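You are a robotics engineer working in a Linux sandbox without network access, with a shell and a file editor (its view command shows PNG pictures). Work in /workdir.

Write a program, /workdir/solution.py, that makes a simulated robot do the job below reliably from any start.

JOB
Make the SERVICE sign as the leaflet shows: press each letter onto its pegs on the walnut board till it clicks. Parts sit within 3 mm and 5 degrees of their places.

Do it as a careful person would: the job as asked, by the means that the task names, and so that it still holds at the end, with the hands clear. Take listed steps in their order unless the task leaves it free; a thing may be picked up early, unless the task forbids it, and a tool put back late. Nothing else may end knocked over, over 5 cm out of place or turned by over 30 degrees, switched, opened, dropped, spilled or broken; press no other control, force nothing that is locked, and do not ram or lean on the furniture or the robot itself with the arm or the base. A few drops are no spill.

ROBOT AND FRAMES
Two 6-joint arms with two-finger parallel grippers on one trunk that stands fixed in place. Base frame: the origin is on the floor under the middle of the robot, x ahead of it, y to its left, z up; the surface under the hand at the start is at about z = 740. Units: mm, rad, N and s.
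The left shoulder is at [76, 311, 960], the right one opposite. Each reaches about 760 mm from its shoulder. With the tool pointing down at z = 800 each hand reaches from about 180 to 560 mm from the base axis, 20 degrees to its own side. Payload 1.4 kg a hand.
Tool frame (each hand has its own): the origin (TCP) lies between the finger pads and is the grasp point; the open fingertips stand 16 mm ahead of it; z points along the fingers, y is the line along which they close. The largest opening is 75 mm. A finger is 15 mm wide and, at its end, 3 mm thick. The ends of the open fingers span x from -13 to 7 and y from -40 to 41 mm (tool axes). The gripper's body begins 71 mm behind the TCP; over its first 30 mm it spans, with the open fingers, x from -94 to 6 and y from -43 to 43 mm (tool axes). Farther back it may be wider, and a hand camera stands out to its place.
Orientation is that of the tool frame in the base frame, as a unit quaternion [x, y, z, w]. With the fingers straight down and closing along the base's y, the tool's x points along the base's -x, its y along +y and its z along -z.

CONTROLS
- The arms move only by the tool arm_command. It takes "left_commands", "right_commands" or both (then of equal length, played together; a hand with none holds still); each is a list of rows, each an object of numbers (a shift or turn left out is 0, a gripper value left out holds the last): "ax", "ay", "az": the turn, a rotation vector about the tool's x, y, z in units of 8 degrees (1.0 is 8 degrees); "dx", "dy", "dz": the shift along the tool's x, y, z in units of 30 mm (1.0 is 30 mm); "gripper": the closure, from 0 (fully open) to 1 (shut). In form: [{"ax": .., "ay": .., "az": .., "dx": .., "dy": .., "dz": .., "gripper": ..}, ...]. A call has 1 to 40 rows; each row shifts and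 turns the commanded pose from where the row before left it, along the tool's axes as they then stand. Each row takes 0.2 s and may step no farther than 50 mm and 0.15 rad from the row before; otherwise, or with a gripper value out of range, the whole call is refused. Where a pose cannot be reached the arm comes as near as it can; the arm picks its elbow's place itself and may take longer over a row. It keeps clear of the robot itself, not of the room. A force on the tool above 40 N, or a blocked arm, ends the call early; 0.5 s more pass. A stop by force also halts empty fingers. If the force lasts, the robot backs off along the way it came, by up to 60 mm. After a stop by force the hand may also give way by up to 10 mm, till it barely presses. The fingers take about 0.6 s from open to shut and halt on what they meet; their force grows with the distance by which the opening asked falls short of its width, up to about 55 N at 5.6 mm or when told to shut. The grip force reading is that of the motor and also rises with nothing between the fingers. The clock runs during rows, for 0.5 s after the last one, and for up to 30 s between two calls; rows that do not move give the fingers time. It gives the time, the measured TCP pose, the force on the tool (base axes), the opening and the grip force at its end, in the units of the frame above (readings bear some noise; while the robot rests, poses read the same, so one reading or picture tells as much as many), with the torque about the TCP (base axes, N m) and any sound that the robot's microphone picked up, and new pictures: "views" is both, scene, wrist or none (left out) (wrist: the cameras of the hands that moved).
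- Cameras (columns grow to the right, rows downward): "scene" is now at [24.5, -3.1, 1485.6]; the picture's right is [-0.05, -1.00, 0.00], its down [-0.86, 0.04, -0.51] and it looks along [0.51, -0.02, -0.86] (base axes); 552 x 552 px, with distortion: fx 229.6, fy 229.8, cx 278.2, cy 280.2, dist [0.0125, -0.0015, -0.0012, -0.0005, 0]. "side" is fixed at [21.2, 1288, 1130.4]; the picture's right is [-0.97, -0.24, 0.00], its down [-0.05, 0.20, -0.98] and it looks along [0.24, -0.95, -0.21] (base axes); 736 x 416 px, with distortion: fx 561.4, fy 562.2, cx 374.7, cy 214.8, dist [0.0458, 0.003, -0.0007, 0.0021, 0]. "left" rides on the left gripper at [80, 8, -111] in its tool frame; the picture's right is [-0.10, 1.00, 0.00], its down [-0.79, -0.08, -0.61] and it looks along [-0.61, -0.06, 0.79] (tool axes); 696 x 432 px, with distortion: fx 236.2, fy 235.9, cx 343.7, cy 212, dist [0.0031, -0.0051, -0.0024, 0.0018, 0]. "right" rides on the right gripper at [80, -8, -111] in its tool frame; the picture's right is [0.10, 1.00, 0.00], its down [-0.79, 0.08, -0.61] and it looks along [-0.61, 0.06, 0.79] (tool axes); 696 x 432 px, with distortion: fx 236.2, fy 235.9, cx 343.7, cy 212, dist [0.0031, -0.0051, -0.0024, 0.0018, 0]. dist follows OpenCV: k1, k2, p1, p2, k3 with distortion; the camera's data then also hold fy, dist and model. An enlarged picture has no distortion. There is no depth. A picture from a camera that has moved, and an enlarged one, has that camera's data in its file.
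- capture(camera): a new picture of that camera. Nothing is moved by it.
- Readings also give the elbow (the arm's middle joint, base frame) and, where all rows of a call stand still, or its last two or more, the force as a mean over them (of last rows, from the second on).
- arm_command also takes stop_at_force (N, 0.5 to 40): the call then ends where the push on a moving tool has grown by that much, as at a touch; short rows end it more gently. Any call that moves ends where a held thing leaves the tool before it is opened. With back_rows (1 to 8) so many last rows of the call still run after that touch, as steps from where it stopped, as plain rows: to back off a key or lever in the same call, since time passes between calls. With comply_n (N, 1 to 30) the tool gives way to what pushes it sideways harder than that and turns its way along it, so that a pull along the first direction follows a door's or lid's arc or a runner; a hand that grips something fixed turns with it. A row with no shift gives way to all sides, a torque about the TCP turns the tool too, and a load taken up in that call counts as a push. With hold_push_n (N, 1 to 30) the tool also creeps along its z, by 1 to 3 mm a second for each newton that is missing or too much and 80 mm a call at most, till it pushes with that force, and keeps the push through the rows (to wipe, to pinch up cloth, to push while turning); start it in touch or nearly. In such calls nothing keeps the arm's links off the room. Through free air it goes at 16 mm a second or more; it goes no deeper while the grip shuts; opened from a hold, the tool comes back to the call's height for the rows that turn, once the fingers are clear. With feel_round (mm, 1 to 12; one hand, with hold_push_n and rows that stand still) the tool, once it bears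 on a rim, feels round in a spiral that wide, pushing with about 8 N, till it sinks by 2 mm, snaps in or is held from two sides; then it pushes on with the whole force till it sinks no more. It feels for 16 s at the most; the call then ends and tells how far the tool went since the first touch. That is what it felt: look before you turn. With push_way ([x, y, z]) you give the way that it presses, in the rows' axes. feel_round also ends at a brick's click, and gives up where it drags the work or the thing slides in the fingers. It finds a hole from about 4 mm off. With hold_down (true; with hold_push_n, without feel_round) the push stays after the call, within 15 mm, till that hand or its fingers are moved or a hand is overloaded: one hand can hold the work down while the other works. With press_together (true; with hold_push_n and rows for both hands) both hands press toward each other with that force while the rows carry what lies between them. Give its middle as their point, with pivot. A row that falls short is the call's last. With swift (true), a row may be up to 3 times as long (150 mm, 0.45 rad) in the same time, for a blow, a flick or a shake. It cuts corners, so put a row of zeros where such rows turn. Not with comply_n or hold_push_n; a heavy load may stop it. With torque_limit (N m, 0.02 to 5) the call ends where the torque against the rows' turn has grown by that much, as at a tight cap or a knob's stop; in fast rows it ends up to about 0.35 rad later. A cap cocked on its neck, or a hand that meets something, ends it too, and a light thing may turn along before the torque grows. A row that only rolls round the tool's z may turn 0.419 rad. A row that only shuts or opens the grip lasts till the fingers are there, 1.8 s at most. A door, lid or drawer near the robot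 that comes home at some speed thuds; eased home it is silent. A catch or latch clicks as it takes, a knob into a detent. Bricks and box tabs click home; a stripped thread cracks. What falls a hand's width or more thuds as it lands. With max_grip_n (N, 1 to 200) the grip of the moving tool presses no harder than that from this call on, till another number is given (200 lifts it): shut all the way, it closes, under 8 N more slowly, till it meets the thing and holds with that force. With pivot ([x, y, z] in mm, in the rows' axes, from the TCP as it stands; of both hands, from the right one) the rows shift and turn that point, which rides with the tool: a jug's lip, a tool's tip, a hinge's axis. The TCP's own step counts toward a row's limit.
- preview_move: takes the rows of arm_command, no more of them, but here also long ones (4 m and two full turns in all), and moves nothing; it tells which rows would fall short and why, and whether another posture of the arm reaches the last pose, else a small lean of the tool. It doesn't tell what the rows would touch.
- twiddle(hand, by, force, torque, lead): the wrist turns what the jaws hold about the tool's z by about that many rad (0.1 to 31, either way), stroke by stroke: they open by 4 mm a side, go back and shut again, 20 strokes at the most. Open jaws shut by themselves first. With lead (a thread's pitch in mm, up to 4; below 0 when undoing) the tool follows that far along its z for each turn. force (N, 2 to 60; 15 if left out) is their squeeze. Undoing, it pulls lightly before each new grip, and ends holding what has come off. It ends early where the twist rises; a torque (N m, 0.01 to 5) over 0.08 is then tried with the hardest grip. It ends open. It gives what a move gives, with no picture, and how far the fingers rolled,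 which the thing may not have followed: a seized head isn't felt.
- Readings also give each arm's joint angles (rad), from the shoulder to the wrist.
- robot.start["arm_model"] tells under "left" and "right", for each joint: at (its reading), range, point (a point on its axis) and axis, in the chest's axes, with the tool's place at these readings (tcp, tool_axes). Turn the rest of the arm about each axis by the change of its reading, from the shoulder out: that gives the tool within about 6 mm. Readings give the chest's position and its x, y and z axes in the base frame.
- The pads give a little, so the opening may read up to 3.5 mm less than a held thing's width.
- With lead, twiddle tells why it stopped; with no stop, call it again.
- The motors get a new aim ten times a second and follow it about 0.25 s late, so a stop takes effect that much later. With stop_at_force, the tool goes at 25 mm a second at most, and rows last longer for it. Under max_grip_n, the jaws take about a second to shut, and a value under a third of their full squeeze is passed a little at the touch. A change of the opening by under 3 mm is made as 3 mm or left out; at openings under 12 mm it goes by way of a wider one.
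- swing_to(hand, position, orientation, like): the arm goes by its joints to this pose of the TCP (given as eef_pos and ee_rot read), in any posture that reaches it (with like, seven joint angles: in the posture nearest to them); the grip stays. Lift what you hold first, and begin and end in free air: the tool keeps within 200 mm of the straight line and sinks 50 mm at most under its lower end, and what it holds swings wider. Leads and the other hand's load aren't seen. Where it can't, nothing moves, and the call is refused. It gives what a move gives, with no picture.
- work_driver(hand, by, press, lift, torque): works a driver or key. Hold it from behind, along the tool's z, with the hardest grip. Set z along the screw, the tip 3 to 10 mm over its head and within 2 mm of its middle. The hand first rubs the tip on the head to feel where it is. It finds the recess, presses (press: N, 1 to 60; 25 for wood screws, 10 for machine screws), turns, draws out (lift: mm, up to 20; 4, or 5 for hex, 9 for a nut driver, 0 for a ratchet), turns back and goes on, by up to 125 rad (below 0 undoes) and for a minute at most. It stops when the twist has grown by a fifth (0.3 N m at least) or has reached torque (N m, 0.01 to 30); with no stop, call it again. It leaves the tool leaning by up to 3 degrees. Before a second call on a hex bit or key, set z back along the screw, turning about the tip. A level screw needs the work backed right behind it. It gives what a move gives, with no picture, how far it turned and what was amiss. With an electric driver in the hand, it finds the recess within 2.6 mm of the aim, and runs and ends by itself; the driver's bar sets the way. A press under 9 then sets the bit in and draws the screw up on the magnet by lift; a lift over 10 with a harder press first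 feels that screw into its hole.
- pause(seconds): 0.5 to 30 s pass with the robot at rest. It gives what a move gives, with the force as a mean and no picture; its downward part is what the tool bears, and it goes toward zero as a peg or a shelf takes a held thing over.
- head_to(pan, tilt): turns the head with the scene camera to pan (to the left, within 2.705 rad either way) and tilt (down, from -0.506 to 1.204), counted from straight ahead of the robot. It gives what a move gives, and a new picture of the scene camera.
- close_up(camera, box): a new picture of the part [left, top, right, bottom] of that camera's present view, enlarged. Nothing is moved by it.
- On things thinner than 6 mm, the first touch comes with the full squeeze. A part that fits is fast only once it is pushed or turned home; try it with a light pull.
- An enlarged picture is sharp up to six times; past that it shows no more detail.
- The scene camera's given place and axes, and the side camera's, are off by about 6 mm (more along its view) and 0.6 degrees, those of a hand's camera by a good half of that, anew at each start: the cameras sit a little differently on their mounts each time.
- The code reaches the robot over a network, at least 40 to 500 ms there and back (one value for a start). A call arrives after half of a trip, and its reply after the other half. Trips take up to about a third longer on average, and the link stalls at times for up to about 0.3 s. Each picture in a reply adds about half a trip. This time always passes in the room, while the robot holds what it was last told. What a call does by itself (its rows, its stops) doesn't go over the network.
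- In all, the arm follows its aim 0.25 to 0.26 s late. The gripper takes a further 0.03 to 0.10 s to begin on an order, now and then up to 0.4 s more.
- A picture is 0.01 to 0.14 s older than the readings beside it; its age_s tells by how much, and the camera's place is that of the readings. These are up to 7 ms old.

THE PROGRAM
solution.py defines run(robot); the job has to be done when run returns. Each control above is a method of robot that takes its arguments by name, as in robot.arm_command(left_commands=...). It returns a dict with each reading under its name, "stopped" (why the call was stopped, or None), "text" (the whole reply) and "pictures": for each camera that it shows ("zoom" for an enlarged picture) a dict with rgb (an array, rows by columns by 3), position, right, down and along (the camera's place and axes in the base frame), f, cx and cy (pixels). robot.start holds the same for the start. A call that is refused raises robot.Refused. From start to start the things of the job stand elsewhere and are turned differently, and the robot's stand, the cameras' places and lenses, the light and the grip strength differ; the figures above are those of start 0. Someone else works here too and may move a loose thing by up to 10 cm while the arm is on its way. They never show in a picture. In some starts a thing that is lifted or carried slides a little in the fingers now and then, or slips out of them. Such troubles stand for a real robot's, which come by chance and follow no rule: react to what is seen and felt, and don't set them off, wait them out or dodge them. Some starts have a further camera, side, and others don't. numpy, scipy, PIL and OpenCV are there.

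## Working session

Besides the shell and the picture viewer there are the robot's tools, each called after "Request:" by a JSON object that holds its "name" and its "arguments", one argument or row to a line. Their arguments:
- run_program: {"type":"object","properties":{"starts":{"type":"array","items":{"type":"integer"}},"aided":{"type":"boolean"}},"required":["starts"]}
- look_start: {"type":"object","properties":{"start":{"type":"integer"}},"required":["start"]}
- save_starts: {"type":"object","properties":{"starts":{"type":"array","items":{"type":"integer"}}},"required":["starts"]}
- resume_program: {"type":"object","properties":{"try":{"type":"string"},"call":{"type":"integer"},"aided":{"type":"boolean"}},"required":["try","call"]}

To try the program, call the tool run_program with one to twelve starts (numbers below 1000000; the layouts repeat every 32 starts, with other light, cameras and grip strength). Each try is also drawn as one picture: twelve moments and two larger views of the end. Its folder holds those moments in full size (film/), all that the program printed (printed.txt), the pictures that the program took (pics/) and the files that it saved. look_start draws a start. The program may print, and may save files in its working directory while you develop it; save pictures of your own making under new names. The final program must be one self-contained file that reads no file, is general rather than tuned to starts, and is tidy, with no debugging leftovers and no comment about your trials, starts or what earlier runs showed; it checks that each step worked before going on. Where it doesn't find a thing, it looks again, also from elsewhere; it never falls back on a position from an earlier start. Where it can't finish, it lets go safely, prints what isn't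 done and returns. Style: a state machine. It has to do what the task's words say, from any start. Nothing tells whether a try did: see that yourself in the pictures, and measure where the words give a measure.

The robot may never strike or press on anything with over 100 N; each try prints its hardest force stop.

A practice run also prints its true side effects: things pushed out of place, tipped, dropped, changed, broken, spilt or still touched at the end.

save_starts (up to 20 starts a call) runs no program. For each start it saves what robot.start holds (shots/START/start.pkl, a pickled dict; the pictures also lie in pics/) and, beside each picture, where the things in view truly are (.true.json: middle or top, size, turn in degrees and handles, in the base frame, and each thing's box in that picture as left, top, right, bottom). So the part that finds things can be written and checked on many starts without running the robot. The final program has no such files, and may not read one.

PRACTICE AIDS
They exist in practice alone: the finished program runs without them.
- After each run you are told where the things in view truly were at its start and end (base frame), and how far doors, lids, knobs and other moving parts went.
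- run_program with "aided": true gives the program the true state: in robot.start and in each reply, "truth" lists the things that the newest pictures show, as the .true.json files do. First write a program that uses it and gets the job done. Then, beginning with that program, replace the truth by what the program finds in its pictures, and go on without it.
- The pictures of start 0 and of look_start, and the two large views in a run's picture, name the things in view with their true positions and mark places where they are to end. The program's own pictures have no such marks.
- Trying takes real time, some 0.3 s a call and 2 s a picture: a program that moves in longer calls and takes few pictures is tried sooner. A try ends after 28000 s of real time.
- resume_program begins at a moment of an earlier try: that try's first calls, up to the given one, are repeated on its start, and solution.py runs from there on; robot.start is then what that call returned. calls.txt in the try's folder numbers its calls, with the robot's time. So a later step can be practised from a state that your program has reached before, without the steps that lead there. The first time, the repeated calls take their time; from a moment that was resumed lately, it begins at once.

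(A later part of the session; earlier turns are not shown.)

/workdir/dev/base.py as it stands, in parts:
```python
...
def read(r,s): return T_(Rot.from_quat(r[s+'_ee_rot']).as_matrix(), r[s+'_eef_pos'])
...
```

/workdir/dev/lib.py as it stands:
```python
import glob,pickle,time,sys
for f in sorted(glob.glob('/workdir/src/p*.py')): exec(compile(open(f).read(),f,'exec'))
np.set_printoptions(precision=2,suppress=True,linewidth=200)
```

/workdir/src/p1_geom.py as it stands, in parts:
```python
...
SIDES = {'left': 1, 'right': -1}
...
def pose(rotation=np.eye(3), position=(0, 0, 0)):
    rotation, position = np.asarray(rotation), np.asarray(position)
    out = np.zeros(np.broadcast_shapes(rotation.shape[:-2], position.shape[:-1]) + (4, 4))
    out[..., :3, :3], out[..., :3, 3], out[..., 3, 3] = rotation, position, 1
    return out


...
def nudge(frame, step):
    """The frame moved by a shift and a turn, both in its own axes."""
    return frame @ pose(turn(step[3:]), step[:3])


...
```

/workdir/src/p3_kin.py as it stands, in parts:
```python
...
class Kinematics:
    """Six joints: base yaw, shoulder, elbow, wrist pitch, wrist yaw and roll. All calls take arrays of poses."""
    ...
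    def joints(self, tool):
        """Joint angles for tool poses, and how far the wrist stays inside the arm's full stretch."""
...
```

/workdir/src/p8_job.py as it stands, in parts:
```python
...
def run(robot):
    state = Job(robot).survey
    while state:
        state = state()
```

View /workdir/runs/013_start9/film.png

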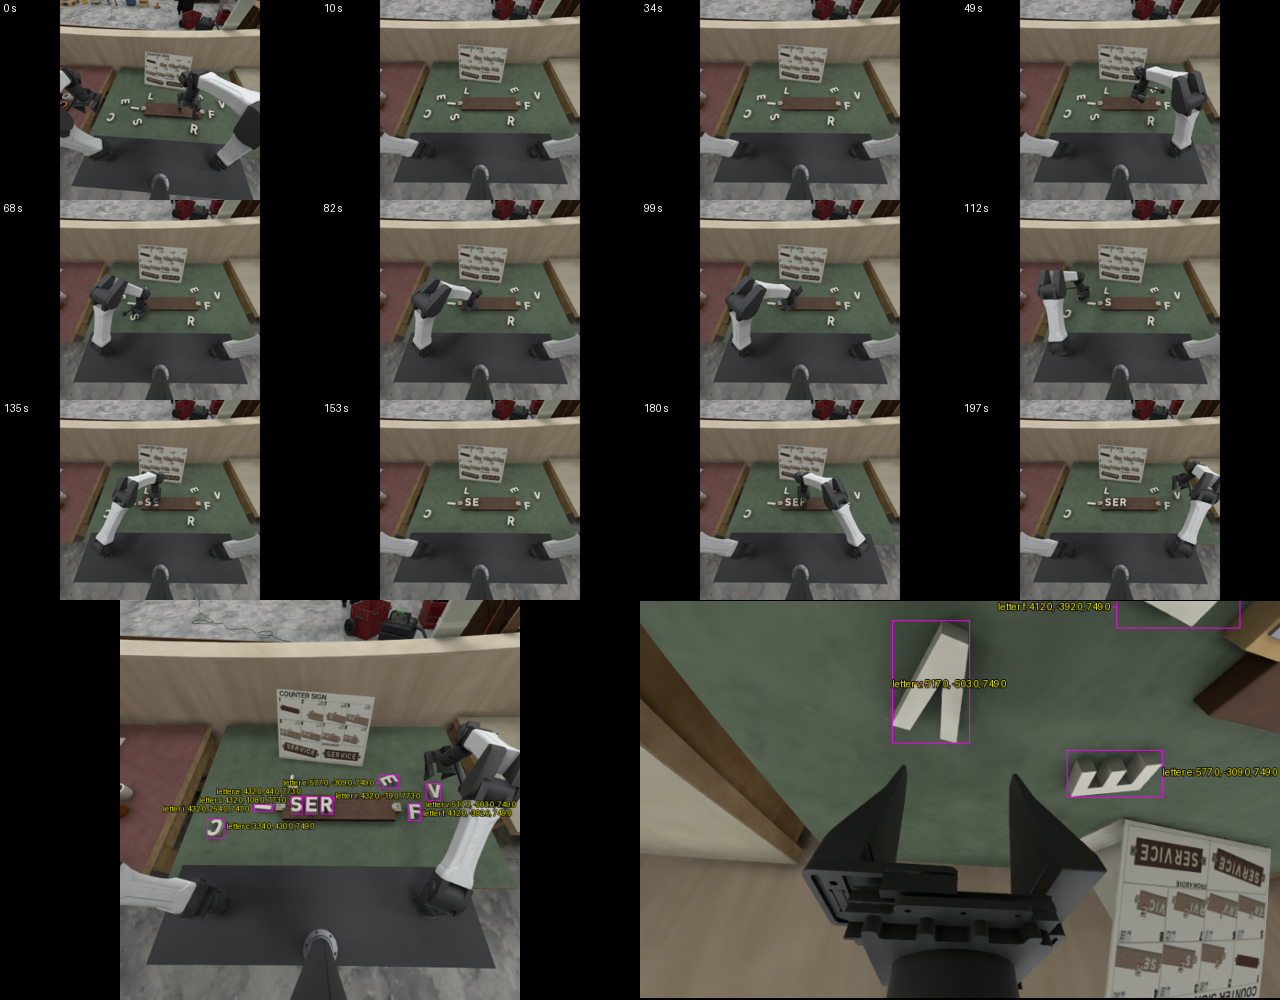

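```bash
cd /workdir; cat > dev/jlog.py <<'E'
exec(open('dev/lib.py').read())
def jlog(run):
    L=pickle.load(open(f'runs/{run}/log.pkl','rb')); s=pickle.load(open(f'shots/{int(run.split("start")[1])%32}/start.pkl','rb'))
    rd=lambda r,k:pose(Rotation.from_quat(r[k+'_ee_rot']).as_matrix(),r[k+'_eef_pos'])
    aim={k:rd(s,k) for k in SIDES}; K={k:Kinematics(s,k) for k in SIDES}; out=[]
    for n,name,kw,r,_ in L:
        if name!='arm_command': continue
        k='left' if 'left_commands' in kw else 'right'
        for row in kw[k+'_commands']: aim[k]=nudge(aim[k],np.r_[[row[a]*30 for a in ('dx','dy','dz')],[radians(row[a]*8) for a in ('ax','ay','az')]])
        out.append((n,k,K[k].joints(aim[k])[0],K[k].joints(rd(r,k))[0],r,len(kw[k+'_commands']),K[k]))
        if r['stopped']: aim[k]=rd(r,k)
    return out
if __name__=='__main__':
    np.set_printoptions(precision=1,formatter={'float':lambda x:f'{x:6.1f}'})
    prev=None
    for n,k,qa,q,r,rows,_ in jlog(sys.argv[1]):
        if int(sys.argv[2])<=n<=int(sys.argv[3]) and prev is not None: print(n,rows,'dAim',(qa-prev[0])*1e3,'dq',(q-prev[1])*1e3,'aim-q',(qa-q)*1e3)
        prev=qa,q
E
python3 dev/jlog.py 013_start9 63 102; python3 dev/jlog.py 013_start9 116 135
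```

```text
64 3 dAim [   8.7   60.2   49.6 -105.5    5.6   -1.4] dq [   8.5   54.5   46.3 -101.5    8.5   -3.1] aim-q [   1.2   10.3    1.1   -1.7    0.8   -4.5]
65 1 dAim [   0.5    6.1    2.6   -3.7   -2.9    2.1] dq [   0.3    7.4    5.1   -3.8   -2.2   -0.9] aim-q [   1.4    8.9   -1.4   -1.6    0.1   -1.6]
66 1 dAim [   0.2   -1.4   -2.4    0.1   -0.7    3.0] dq [  -0.1    1.9   -2.3    0.2    2.8    1.1] aim-q [   1.7    5.7   -1.5   -1.7   -3.5    0.2]
67 1 dAim [   0.3   -3.2   -0.1   -0.1   -3.6    1.8] dq [   1.8    1.6   -4.6    6.1   -2.6    0.5] aim-q [   0.3    0.9    3.0   -7.9   -4.4    1.5]
68 1 dAim [  -1.4   -4.8    4.5   -6.2   -0.9    1.3] dq [   0.7   -2.5    6.3  -14.8   -3.7    1.9] aim-q [  -1.8   -1.5    1.3    0.7   -1.7    1.0]
69 1 dAim [  -2.1   -2.3   -1.8    8.6    2.7   -0.6] dq [  -4.9   -1.9    5.7    3.1    1.9    1.1] aim-q [   1.0   -1.9   -6.2    6.3   -0.9   -0.7]
70 1 dAim [   2.8   -0.4   -7.5    5.5    0.8   -1.7] dq [   3.8    0.5  -11.0   12.0   -1.3   -0.5] aim-q [  -0.1   -2.9   -2.7   -0.2    1.2   -1.9]
71 7 dAim [  -1.3   40.5   19.9  -64.3    2.1   -1.4] dq [  -2.0   38.2    4.7  -52.8   -2.2   -4.8] aim-q [   0.6   -0.6   12.4  -11.8    5.4    1.6]
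72 1 dAim [   0.7    2.4   15.1  -11.6    4.3    3.5] dq [  -0.4   -1.6   28.9  -26.5    7.2    2.4] aim-q [   1.7    3.4   -1.4    3.0    2.5    2.7]
73 1 dAim [   1.2    3.8  -13.6   14.7   -2.9    1.1] dq [   2.0    4.5   -9.7   12.4   -0.8    0.5] aim-q [   0.8    2.7   -5.2    5.4    0.5    3.3]
74 1 dAim [  -0.8   -0.7   -3.9    2.4   -2.0    0.6] dq [   1.6   -0.4   -6.3    3.9   -0.2    0.4] aim-q [  -1.6    2.4   -2.8    3.9   -1.3    3.6]
75 2 dAim [   0.0    0.0    0.0    0.0    0.0    0.0] dq [  -1.7    0.3    1.3   -1.6    0.0    3.9] aim-q [   0.1    2.1   -4.1    5.5   -1.3   -0.3]
76 4 dAim [  -0.5  -99.3  -58.9  158.8   -1.8   -3.4] dq [   0.4  -88.9  -50.0  151.6   -0.4   -2.4] aim-q [  -0.8   -8.3  -13.0   12.6   -2.7   -1.4]
77 19 dAim [-584.8  198.9 -351.1  158.1    7.7 -1943.8] dq [-582.0  190.3 -367.1  170.2    3.5 -1939.8] aim-q [  -3.6    0.4    3.0    0.5    1.5   -5.3]
79 1 dAim [  -3.5   22.0    1.8  -12.9    7.0   -3.2] dq [  -0.8   25.8   -5.4   -4.1    7.8   -0.6] aim-q [  -6.2   -3.4   10.2   -8.3    0.8   -7.8]
80 1 dAim [  -2.7   -3.6    6.9   -8.6   -0.9   -2.6] dq [  -2.7   -0.3    0.2    0.1    0.1   -2.7] aim-q [  -6.2   -6.7   16.9  -17.0   -0.2   -7.8]
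81 1 dAim [   0.0   -3.4    6.8   -8.7   -0.9    0.1] dq [  -1.0   -0.8   17.1  -21.4   -3.1   -1.1] aim-q [  -5.2   -9.3    6.5   -4.2    2.0   -6.6]
82 1 dAim [   1.0   -2.7  -10.1   12.6    2.3    1.2] dq [   0.2   -0.9   -1.5    5.8    2.1    0.3] aim-q [  -4.4  -11.0   -2.1    2.6    2.2   -5.7]
83 1 dAim [   0.8   -1.6   -8.8    6.9    0.1    0.9] dq [   0.0    0.5  -22.6   16.0   -1.5   -0.1] aim-q [  -3.6  -13.2   11.7   -6.5    3.8   -4.7]
85 1 dAim [   0.6   -4.2   24.6  -20.3    2.0    1.2] dq [   3.5   -5.5   27.3  -22.2    4.4    1.6] aim-q [  -6.6  -11.9    9.0   -4.6    1.4   -5.1]
86 1 dAim [  -2.9    1.2   -2.5    1.8   -2.4   -0.4] dq [  -4.7   -1.4    7.7   -3.6   -0.6   -2.6] aim-q [  -4.8   -9.2   -1.1    0.7   -0.4   -2.8]
87 1 dAim [   1.8    2.6  -10.1    5.3   -1.8    2.3] dq [   3.1   -0.4   -7.0    3.0   -0.4    1.1] aim-q [  -6.2   -6.3   -4.2    3.1   -1.8   -1.6]
88 1 dAim [  -1.4    3.0   -3.1    2.3   -1.4    1.2] dq [  -2.8    1.5   -2.5    0.3   -2.7   -0.8] aim-q [  -4.7   -4.8   -4.8    5.1   -0.4    0.4]
89 1 dAim [   1.4    1.5   -0.6    2.0    1.4    2.0] dq [   0.6    0.2  -12.1    9.3    0.6    2.6] aim-q [  -3.9   -3.5    6.8   -2.1    0.4   -0.2]
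91 1 dAim [   1.2    5.9   11.0  -10.5    0.0   -1.7] dq [   0.6    3.6    8.7   -7.8    0.4   -1.3] aim-q [  -3.4   -1.1    9.1   -4.8    0.0   -0.6]
92 1 dAim [   0.5    5.1    5.2   -8.3   -0.4   -0.4] dq [  -0.0    0.7   12.1  -14.6   -1.1   -0.1] aim-q [  -2.8    3.3    2.1    1.5    0.7   -0.9]
93 1 dAim [   0.5    7.2   -4.0    0.5    0.7   -0.4] dq [  -0.2   10.6   -9.8    6.4   -0.2   -0.2] aim-q [  -2.1   -0.2    7.9   -4.4    1.6   -1.2]
94 1 dAim [   0.7   -0.5    8.4  -11.4    0.9   -0.3] dq [  -0.9   -2.6   12.1  -15.7   -1.5   -1.0] aim-q [  -0.5    2.0    4.1   -0.1    4.0   -0.5]
95 1 dAim [   1.6    5.0   -1.0   -1.3    2.4    0.7] dq [   1.8    1.4    1.8   -4.3    1.7    1.8] aim-q [  -0.7    5.5    1.3    2.9    4.6   -1.6]
97 1 dAim [   0.0    2.9    2.6   -5.5    0.0    0.0] dq [   0.1    4.3   -3.8    2.3   -0.6    0.2] aim-q [  -0.9    4.1    7.7   -4.9    5.3   -1.8]
98 1 dAim [   0.0    3.0    2.5   -5.5    0.0    0.0] dq [   0.3    0.3   -0.2   -0.1    0.0   -1.7] aim-q [  -1.1    6.8   10.4  -10.3    5.3   -0.0]
99 1 dAim [   0.0    3.0    2.4   -5.5    0.0    0.0] dq [   0.7   -2.2    4.3   -4.8    0.6    0.7] aim-q [  -1.8   12.1    8.5  -10.9    4.6   -0.7]
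100 1 dAim [   0.0    3.1    2.3   -5.4    0.0    0.0] dq [  -1.0    0.2    0.9   -1.1    0.0    1.0] aim-q [  -0.8   14.9   10.0  -15.2    4.6   -1.7]
101 1 dAim [   0.0    3.1    2.3   -5.4    0.0    0.0] dq [   0.6   -0.5    0.5   -0.1    0.0   -1.4] aim-q [  -1.5   18.5   11.7  -20.6    4.6   -0.3]
102 1 dAim [   0.0    3.2    2.2   -5.3    0.0    0.0] dq [  -0.8    0.7   -1.0    0.3   -0.0    1.2] aim-q [  -0.7   21.0   14.9  -26.2    4.6   -1.5]
116 4 dAim [   1.9 -194.1  -76.3  272.5   -0.2    1.1] dq [   2.9 -188.7  -71.2  268.2   -0.7   -0.7] aim-q [   1.3   -8.7  -10.5   10.6    1.4    1.6]
117 13 dAim [ 363.9  820.0 -1270.5  462.9   19.6  141.4] dq [ 361.7  794.5 -1247.5  452.9   19.2  139.0] aim-q [   3.4   16.7  -33.5   20.6    1.8    4.0]
119 2 dAim [ -10.4   95.0 -118.6   70.1  -52.2   -8.1] dq [  -4.8   99.0 -122.6   71.7  -43.7   -4.1] aim-q [  -2.2   12.7  -29.5   19.0   -6.7    0.0]
120 1 dAim [  -5.5   -5.7    7.9   -3.6   -8.4   -4.0] dq [  -2.9    3.3  -12.8    9.3   -7.4   -0.5] aim-q [  -4.8    3.7   -8.8    6.1   -7.6   -3.5]
121 1 dAim [  -2.6   -9.0   20.7  -12.8   -1.0   -3.5] dq [  -4.6   -2.6    9.8   -6.3    1.2   -4.6] aim-q [  -2.8   -2.7    2.0   -0.4   -9.8   -2.4]
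122 1 dAim [   2.0   -6.4   10.7   -6.5   -2.1    1.1] dq [   1.5    0.9    7.7   -1.3    0.0   -0.4] aim-q [  -2.3   -9.9    5.0   -5.6  -11.9   -0.9]
123 1 dAim [   0.4   -7.2    3.1   -5.2   -2.1    1.5] dq [  -0.0   -6.9   13.2  -11.3   -3.7    2.1] aim-q [  -1.8  -10.2   -5.1    0.6  -10.3   -1.4]
125 1 dAim [  -4.0    1.5   -3.8   -4.1   -3.8   -2.6] dq [   0.6   -1.1    1.1   -3.3   -4.9    0.8] aim-q [  -6.5   -7.7  -10.0   -0.2   -9.2   -4.7]
126 1 dAim [  -4.6    2.6   -4.9   -0.7    1.1   -3.4] dq [  -6.9   -2.2   -5.6   -4.0   -0.1   -5.1] aim-q [  -4.2   -2.8   -9.3    3.2   -8.0   -3.0]
127 1 dAim [   2.3    4.7    0.9    3.2    1.3    1.7] dq [   0.8    2.4   -3.4    3.7    0.6    0.8] aim-q [  -2.7   -0.6   -5.0    2.7   -7.3   -2.1]
128 1 dAim [   1.5    2.2    4.3   -0.5    0.6    0.9] dq [  -1.2    1.1    7.5   -0.8   -2.9   -0.9] aim-q [   0.0    0.6   -8.2    3.0   -3.8   -0.4]
129 1 dAim [   2.7    1.2   -3.3    0.3    3.5    1.8] dq [   5.0   -0.8   -1.5   -3.0    6.6    2.5] aim-q [  -2.3    2.6  -10.0    6.3   -6.8   -1.1]
131 1 dAim [   1.5    4.3    0.9   -1.7    0.3    0.2] dq [  -0.7    2.8   -0.1    0.6   -2.3   -0.5] aim-q [  -0.2    4.1   -9.0    3.9   -4.1   -0.4]
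132 1 dAim [   2.2    4.4    3.7   -7.9    2.7    0.8] dq [   2.0    2.1    4.3   -9.6    2.5    1.8] aim-q [  -0.0    6.4   -9.6    5.6   -3.9   -1.5]
133 1 dAim [   0.2    5.2    2.0   -3.9    0.2   -1.0] dq [  -1.5   -0.7   11.7  -12.2   -1.8   -1.4] aim-q [   1.6   12.3  -19.2   14.0   -1.9   -1.1]
134 1 dAim [   1.7    8.9   -7.2    2.8    2.0    0.4] dq [   0.8   12.0  -10.0    5.3    0.0    0.9] aim-q [   2.5    9.2  -16.4   11.5    0.1   -1.6]
135 1 dAim [   0.9   -0.2    5.5   -8.0    2.0   -0.5] dq [  -0.6    3.6   -2.4   -1.2   -0.1   -0.6] aim-q [   4.1    5.4   -8.6    4.8    2.1   -1.5]
```

```bash
cd /workdir; ls; ls src dev runs; wc -l src/*.py dev/*.py; cat dev/build.sh
```

```text
__pycache__
ba0.pkl
d0
data0.pkl
dev
fits0.pkl
pics
runs
shapeV.pkl
shape_out.pkl
shots
solution.py
src
start0
view
dev:
base.py
board_ba.py
board_ba2.py
build.sh
finger_fit.py
gn.py
h2.py
jlog.py
kin.py
lib.py
mont.py
shape_ba.py
shape_ba2.py
shapes0.py
t_log.py
t_survey.py
t_x1.py
vis0.py

runs:
003_start1
004_start2
005_start2
006_start0
007_start0
008_start0
009_start0
010_start0
011_start1
011_start10
011_start13
011_start14
011_start22
011_start3
011_start4
011_start9
012_start0
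012_start1
012_start10
012_start11
012_start2
012_start3
012_start4
012_start5
012_start6
012_start7
012_start8
012_start9
013_start9

src:
p1_geom.py
p2_parts.py
p3_kin.py
p4_view.py
p5_find.py
p6_arm.py
p7_plan.py
p8_job.py
   98 src/p1_geom.py
  119 src/p2_parts.py
   48 src/p3_kin.py
  138 src/p4_view.py
  237 src/p5_find.py
  183 src/p6_arm.py
  206 src/p7_plan.py
  222 src/p8_job.py
   41 dev/base.py
   80 dev/board_ba.py
   34 dev/board_ba2.py
   67 dev/finger_fit.py
   12 dev/gn.py
   27 dev/h2.py
   18 dev/jlog.py
   33 dev/kin.py
    3 dev/lib.py
   18 dev/mont.py
   42 dev/shape_ba.py
   54 dev/shape_ba2.py
   12 dev/shapes0.py
   25 dev/t_log.py
   20 dev/t_survey.py
   32 dev/t_x1.py
   56 dev/vis0.py
 1825 total
#!/bin/sh
cd /workdir; cat src/p*.py "$@" > solution.py; python3 -m py_compile solution.py && wc -l solution.py
```

```bash
cd /workdir; cat src/p0*.py 2>/dev/null; cat src/p1_geom.py src/p2_parts.py src/p3_kin.py
```

```text
"""Make the SERVICE sign: press the seven letters onto their pegs, from left to right.

The head camera maps the table. Each letter is then measured with a hand camera, gripped, carried
over its pegs, lined up with the board in one picture, pressed home and inspected. A letter that
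no arm can take straight to its place is set down in between; one that lies on its side is
turned over first. Lengths are in mm and angles in rad, unless they pass through radians().
"""
from dataclasses import dataclass

import cv2
import numpy as np
from numpy import radians
from scipy.ndimage import gaussian_filter1d
from scipy.spatial.transform import Rotation

TABLE_Z = 740.0
DOWN = np.diag([-1.0, 1.0, -1.0])
SIDES = {'left': 1, 'right': -1}


# ---------------------------------------------------------------- rigid motions

def pose(rotation=np.eye(3), position=(0, 0, 0)):
    rotation, position = np.asarray(rotation), np.asarray(position)
    out = np.zeros(np.broadcast_shapes(rotation.shape[:-2], position.shape[:-1]) + (4, 4))
    out[..., :3, :3], out[..., :3, 3], out[..., 3, 3] = rotation, position, 1
    return out


def shift(x=0, y=0, z=0):
    return pose(position=(x, y, z))


def about(axis, angle):
    """Rotation matrices about the x, y or z axis (0, 1, 2)."""
    i, j = (axis + 1) % 3, (axis + 2) % 3
    out = np.zeros(np.shape(angle) + (3, 3))
    out[..., axis, axis] = 1
    out[..., i, i] = out[..., j, j] = np.cos(angle)
    out[..., j, i], out[..., i, j] = np.sin(angle), -np.sin(angle)
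    return out


def turn(vector):
    return cv2.Rodrigues(np.asarray(vector, float))[0]


def turn_vector(rotation):
    return Rotation.from_matrix(rotation).as_rotvec()


def inverse(frame):
    back = np.swapaxes(frame[..., :3, :3], -1, -2)
    return pose(back, -(back @ frame[..., :3, 3:])[..., 0])


def apply(frame, points):
    return points @ np.swapaxes(frame[..., :3, :3], -1, -2) + frame[..., None, :3, 3]


def nudge(frame, step):
    """The frame moved by a shift and a turn, both in its own axes."""
    return frame @ pose(turn(step[3:]), step[:3])


def offset(frame, other):
    """The step for which nudge(frame, step) is the other frame."""
    between = inverse(frame) @ other
    return np.r_[between[:3, 3], turn_vector(between[:3, :3])]


def distance(frame, other):
    step = offset(frame, other)
    return np.linalg.norm(step[:3]), np.linalg.norm(step[3:])


def yaw_of(frame):
    return np.arctan2(frame[1, 0] - frame[0, 1], frame[0, 0] + frame[1, 1])


def tilt_of(frame):
    return np.arccos(np.clip(frame[2, 2], -1, 1))


def level(frame, height):
    return pose(about(2, yaw_of(frame)), (frame[0, 3], frame[1, 3], height))


def unit(vectors):
    return vectors / np.maximum(np.linalg.norm(vectors, axis=-1, keepdims=True), 1e-9)


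def lattice(xs, ys):
    """Points of the plane z = 0, in rows of equal y."""
    x, y = np.meshgrid(xs, ys)
    return np.stack([x, y, np.zeros_like(x)], -1)


# ---------------------------------------------------------------- the parts

def arc(centre, radii, first, last, facets):
    angles = radians(np.linspace(first, last, facets + 1))
    return np.c_[np.cos(angles), np.sin(angles)] * radii + centre


def stroke(middle, width=14):
    """Outline of a pen stroke along a middle line."""
    steps = unit(np.diff(middle, axis=0))
    along = unit(np.vstack([steps[0], steps[:-1] + steps[1:], steps[-1]]))
    side = np.c_[along[:, 1], -along[:, 0]] * width / 2
    return np.vstack([middle + side, (middle - side)[::-1]])


def edge_samples(ring, spacing):
    """Points, tangents and outward normals along an anticlockwise ring."""
    points, tangents = [], []
    ring = np.c_[ring, np.zeros(len(ring))]
    for a, b in zip(ring, np.roll(ring, -1, 0)):
        length = np.linalg.norm(b - a)
        count = max(1, int(length / spacing))
        points.append(a + np.outer((np.arange(count) + 0.5) / count, b - a))
        tangents.append(np.tile((b - a) / length, (count, 1)))
    points, tangents = np.vstack(points), np.vstack(tangents)
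    return points, tangents, np.cross(tangents, (0, 0, 1))


BRIGHT, WALNUT, BRASS, DARK = range(4)


@dataclass
class Edges:
    """Points on a thing's edges; across each, one picture channel falls from inside to outside."""
    points: np.ndarray
    tangents: np.ndarray
    normals: np.ndarray
    channels: np.ndarray

    @staticmethod
    def of(points, tangents, normals, channel):
        return Edges(points, tangents, normals, np.full(len(points), channel))

    @staticmethod
    def join(parts):
        return Edges(*(np.concatenate(field) for field in zip(*(vars(p).values() for p in parts))))

    def __getitem__(self, keep):
        return Edges(*(field[keep] for field in vars(self).values()))

    def moved(self, frame):
        back = frame[:3, :3].T
        return Edges(apply(frame, self.points), self.tangents @ back, self.normals @ back, self.channels)


class Shape:
    """A letter as a prism. Its frame is in the middle of its face, x along the text, z out of the face."""
    CELL, HALF = 0.25, 64

    def __init__(self, rings, thickness=19.0):
        rings = [np.array(ring, float) for ring in rings]
        self.thickness = thickness
        self.half = np.r_[np.abs(rings[0]).max(0), thickness / 2]
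        self.rim = Edges.join([Edges.of(*edge_samples(ring, 2.5), BRIGHT) for ring in rings])
        self.corners = (np.array(list(np.ndindex(2, 2, 2))) * 2 - (1, 1, 2)) * self.half
        self.mask = np.zeros((int(2 * self.HALF / self.CELL) + 1,) * 2, np.uint8)
        cv2.fillPoly(self.mask, [np.int32((ring + self.HALF) / self.CELL * 16) for ring in rings], 1, shift=4)

    def covers(self, points):
        cell = np.clip(np.rint((points[..., :2] + self.HALF) / self.CELL).astype(int), 0, len(self.mask) - 1)
        return self.mask[cell[..., 1], cell[..., 0]] > 0

    def hides(self, points, eye):
        """Whether the prism stands between these points and the eye, all in its frame."""
        heights = np.linspace(-self.thickness + 1, 0, 8)[:, None]
        share = (heights - points[:, 2]) / np.maximum(eye[2] - points[:, 2], 1e-3)
        passes = points + share[..., None] * (eye - points)
        return (self.covers(passes) & (share > 0) & (share < 1)).any(0)

    def edges(self, eye):
        return self.rim


S_HALF = arc((0, 14.5), (17, 14.5), 20, 270, 14)
C_HALF = arc((0, 12), (17.5, 17), 15, 180, 8)
SHAPES = {
    'S': Shape([stroke(np.vstack([S_HALF, -S_HALF[-2::-1]]))]),
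    'E': Shape([[(-22, -36), (22, -36), (22, -22), (-8, -22), (-8, -7), (18, -7), (18, 7), (-8, 7), (-8, 22),
                 (22, 22), (22, 36), (-22, 36)]]),
    'R': Shape([[(-24.5, -36), (-10.5, -36), (-10.5, -10), (-3.7, -10), (9, -36), (24.5, -36), (10.9, -8),
                 (20, 1.5), (22.9, 13), (20, 24.5), (12, 33), (1.5, 36), (-24.5, 36)],
                [(-10.5, 4), (-10.5, 22), *arc((-0.3, 13), (8.7, 9), 90, -90, 6)]]),
    'V': Shape([[(-8, -36), (8, -36), (27, 36), (12.5, 36), (0, -12), (-12.5, 36), (-27, 36)]]),
    'I': Shape([[(-7, -36), (7, -36), (7, 36), (-7, 36)]]),
    'C': Shape([stroke(np.vstack([C_HALF, C_HALF[::-1] * (1, -1)]))]),
    'F': Shape([[(-22, -36), (-8, -36), (-8, -7), (18, -7), (18, 7), (-8, 7), (-8, 22), (22, 22), (22, 36),
                 (-22, 36)]]),
    'L': Shape([[(-21, -36), (21, -36), (21, -22), (-7, -22), (-7, 36), (-21, 36)]]),
    'lying I': Shape([[(-9.5, -36), (9.5, -36), (9.5, 36), (-9.5, 36)]], 14.0),
}

# The board's frame is in the middle of its top, x along the text. Each place: letter, its middle, its pegs.
BOARD_HALF = np.array([234.7, 59.75, 10.0])
BOARD_Z = TABLE_Z + 2 * BOARD_HALF[2]
PLACES = [
    ('S', -177.3, [(-177.3, 29), (-177.3, -29)]),
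    ('E', -114.2, [(-129.2, 29), (-102.2, -29)]),
    ('R', -50.75, [(-68.25, 27), (-68.25, -26)]),
    ('V', 17.55, [(0.3, 26), (34.8, 26)]),
    ('I', 68.5, [(68.5, 20), (68.5, -20)]),
    ('C', 117.0, [(99.5, 0), (117.0, -29)]),
    ('E', 179.15, [(164.15, 29), (191.15, -29)]),
]
PEG_HEIGHT = 8.0
PEG_RINGS = np.array([(2.4, 6.15), (1.7, 7.4)])  # radius and height at the foot and the top of a peg's cap
LEAFLET_HALF, LEAFLET_LEAN = np.array([30.0, 215.0, 155.0]), radians(30)
STAND = (shift(42, 0, 826), np.array([127.0, 444.0, 35.0]))  # the robot's own base plate


# ---------------------------------------------------------------- arm geometry

class Kinematics:
    """Six joints: base yaw, shoulder, elbow, wrist pitch, wrist yaw and roll. All calls take arrays of poses."""

    def __init__(self, start, side):
        model = start['arm_model'][side]
        points = np.array(model['point']) + start['chest position']
        at, ranges, mirror = np.array(model['at']), np.array(model['range']), -SIDES[side]
        self.base = np.r_[points[0, :2], points[1, 2]]
        self.shoulder = np.linalg.norm(points[1] - self.base)
        upper, fore = points[3] - points[1], points[4] - points[3]
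        self.upper, self.fore = np.linalg.norm(upper), np.linalg.norm(fore)
        self.crook = at[3] - np.arccos(upper @ fore / self.upper / self.fore)
        axis = unit(np.array(model['axis'][5]))
        wrist = points[5] + axis * ((points[4] - points[5]) @ axis)
        self.link = np.linalg.norm(wrist - points[4])
        self.tool = np.array(model['tool_axes']) @ (np.array(model['tcp']) + start['chest position'] - wrist)
        self.limits = np.sort([mirror * ranges[0], ranges[1], ranges[3], ranges[4], ranges[5] - np.pi / 2, ranges[6]])

    def chain(self, q):
        """Elbow, wrist pitch joint, and the frame of the link after it."""
        swing = about(2, q[..., 0])
        link = swing @ about(1, q[..., 1:4].sum(-1))
        elbow = self.base + self.shoulder * swing[..., 0] + self.upper * (swing @ about(1, q[..., 1]))[..., 2]
        joint = elbow + self.fore * (swing @ about(1, q[..., 1] + q[..., 2] - self.crook))[..., 2]
        return elbow, joint, pose(link, joint + self.link * link[..., 2])

    def forward(self, q):
        return self.chain(q)[2] @ pose(about(0, q[..., 4]) @ about(2, q[..., 5])) @ shift(*self.tool)

    def joints(self, tool):
        """Joint angles for tool poses, and how far the wrist stays inside the arm's full stretch."""
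        wrist = tool[..., :3, 3] - tool[..., :3, :3] @ self.tool - self.base
        yaw = np.arctan2(wrist[..., 1], wrist[..., 0])
        local = about(2, -yaw) @ tool[..., :3, :3]
        pitch = np.arctan2(local[..., 0, 2], local[..., 2, 2]) % (2 * np.pi)
        out = np.hypot(wrist[..., 0], wrist[..., 1]) - self.shoulder - self.link * np.sin(pitch)
        up = wrist[..., 2] - self.link * np.cos(pitch)
        span = np.hypot(out, up)
        bend = np.arccos(np.clip((span ** 2 - self.upper ** 2 - self.fore ** 2) / (2 * self.upper * self.fore), -1, 1))
        shoulder = np.arctan2(out, up) - np.arctan2(self.fore * np.sin(bend), self.upper + self.fore * np.cos(bend))
        elbow = bend + self.crook
        q = np.stack([yaw, shoulder, elbow, pitch - shoulder - elbow, -np.arcsin(np.clip(local[..., 1, 2], -1, 1)),
                      np.arctan2(local[..., 1, 0], local[..., 1, 1])], -1)
        return q, self.upper + self.fore - span
```

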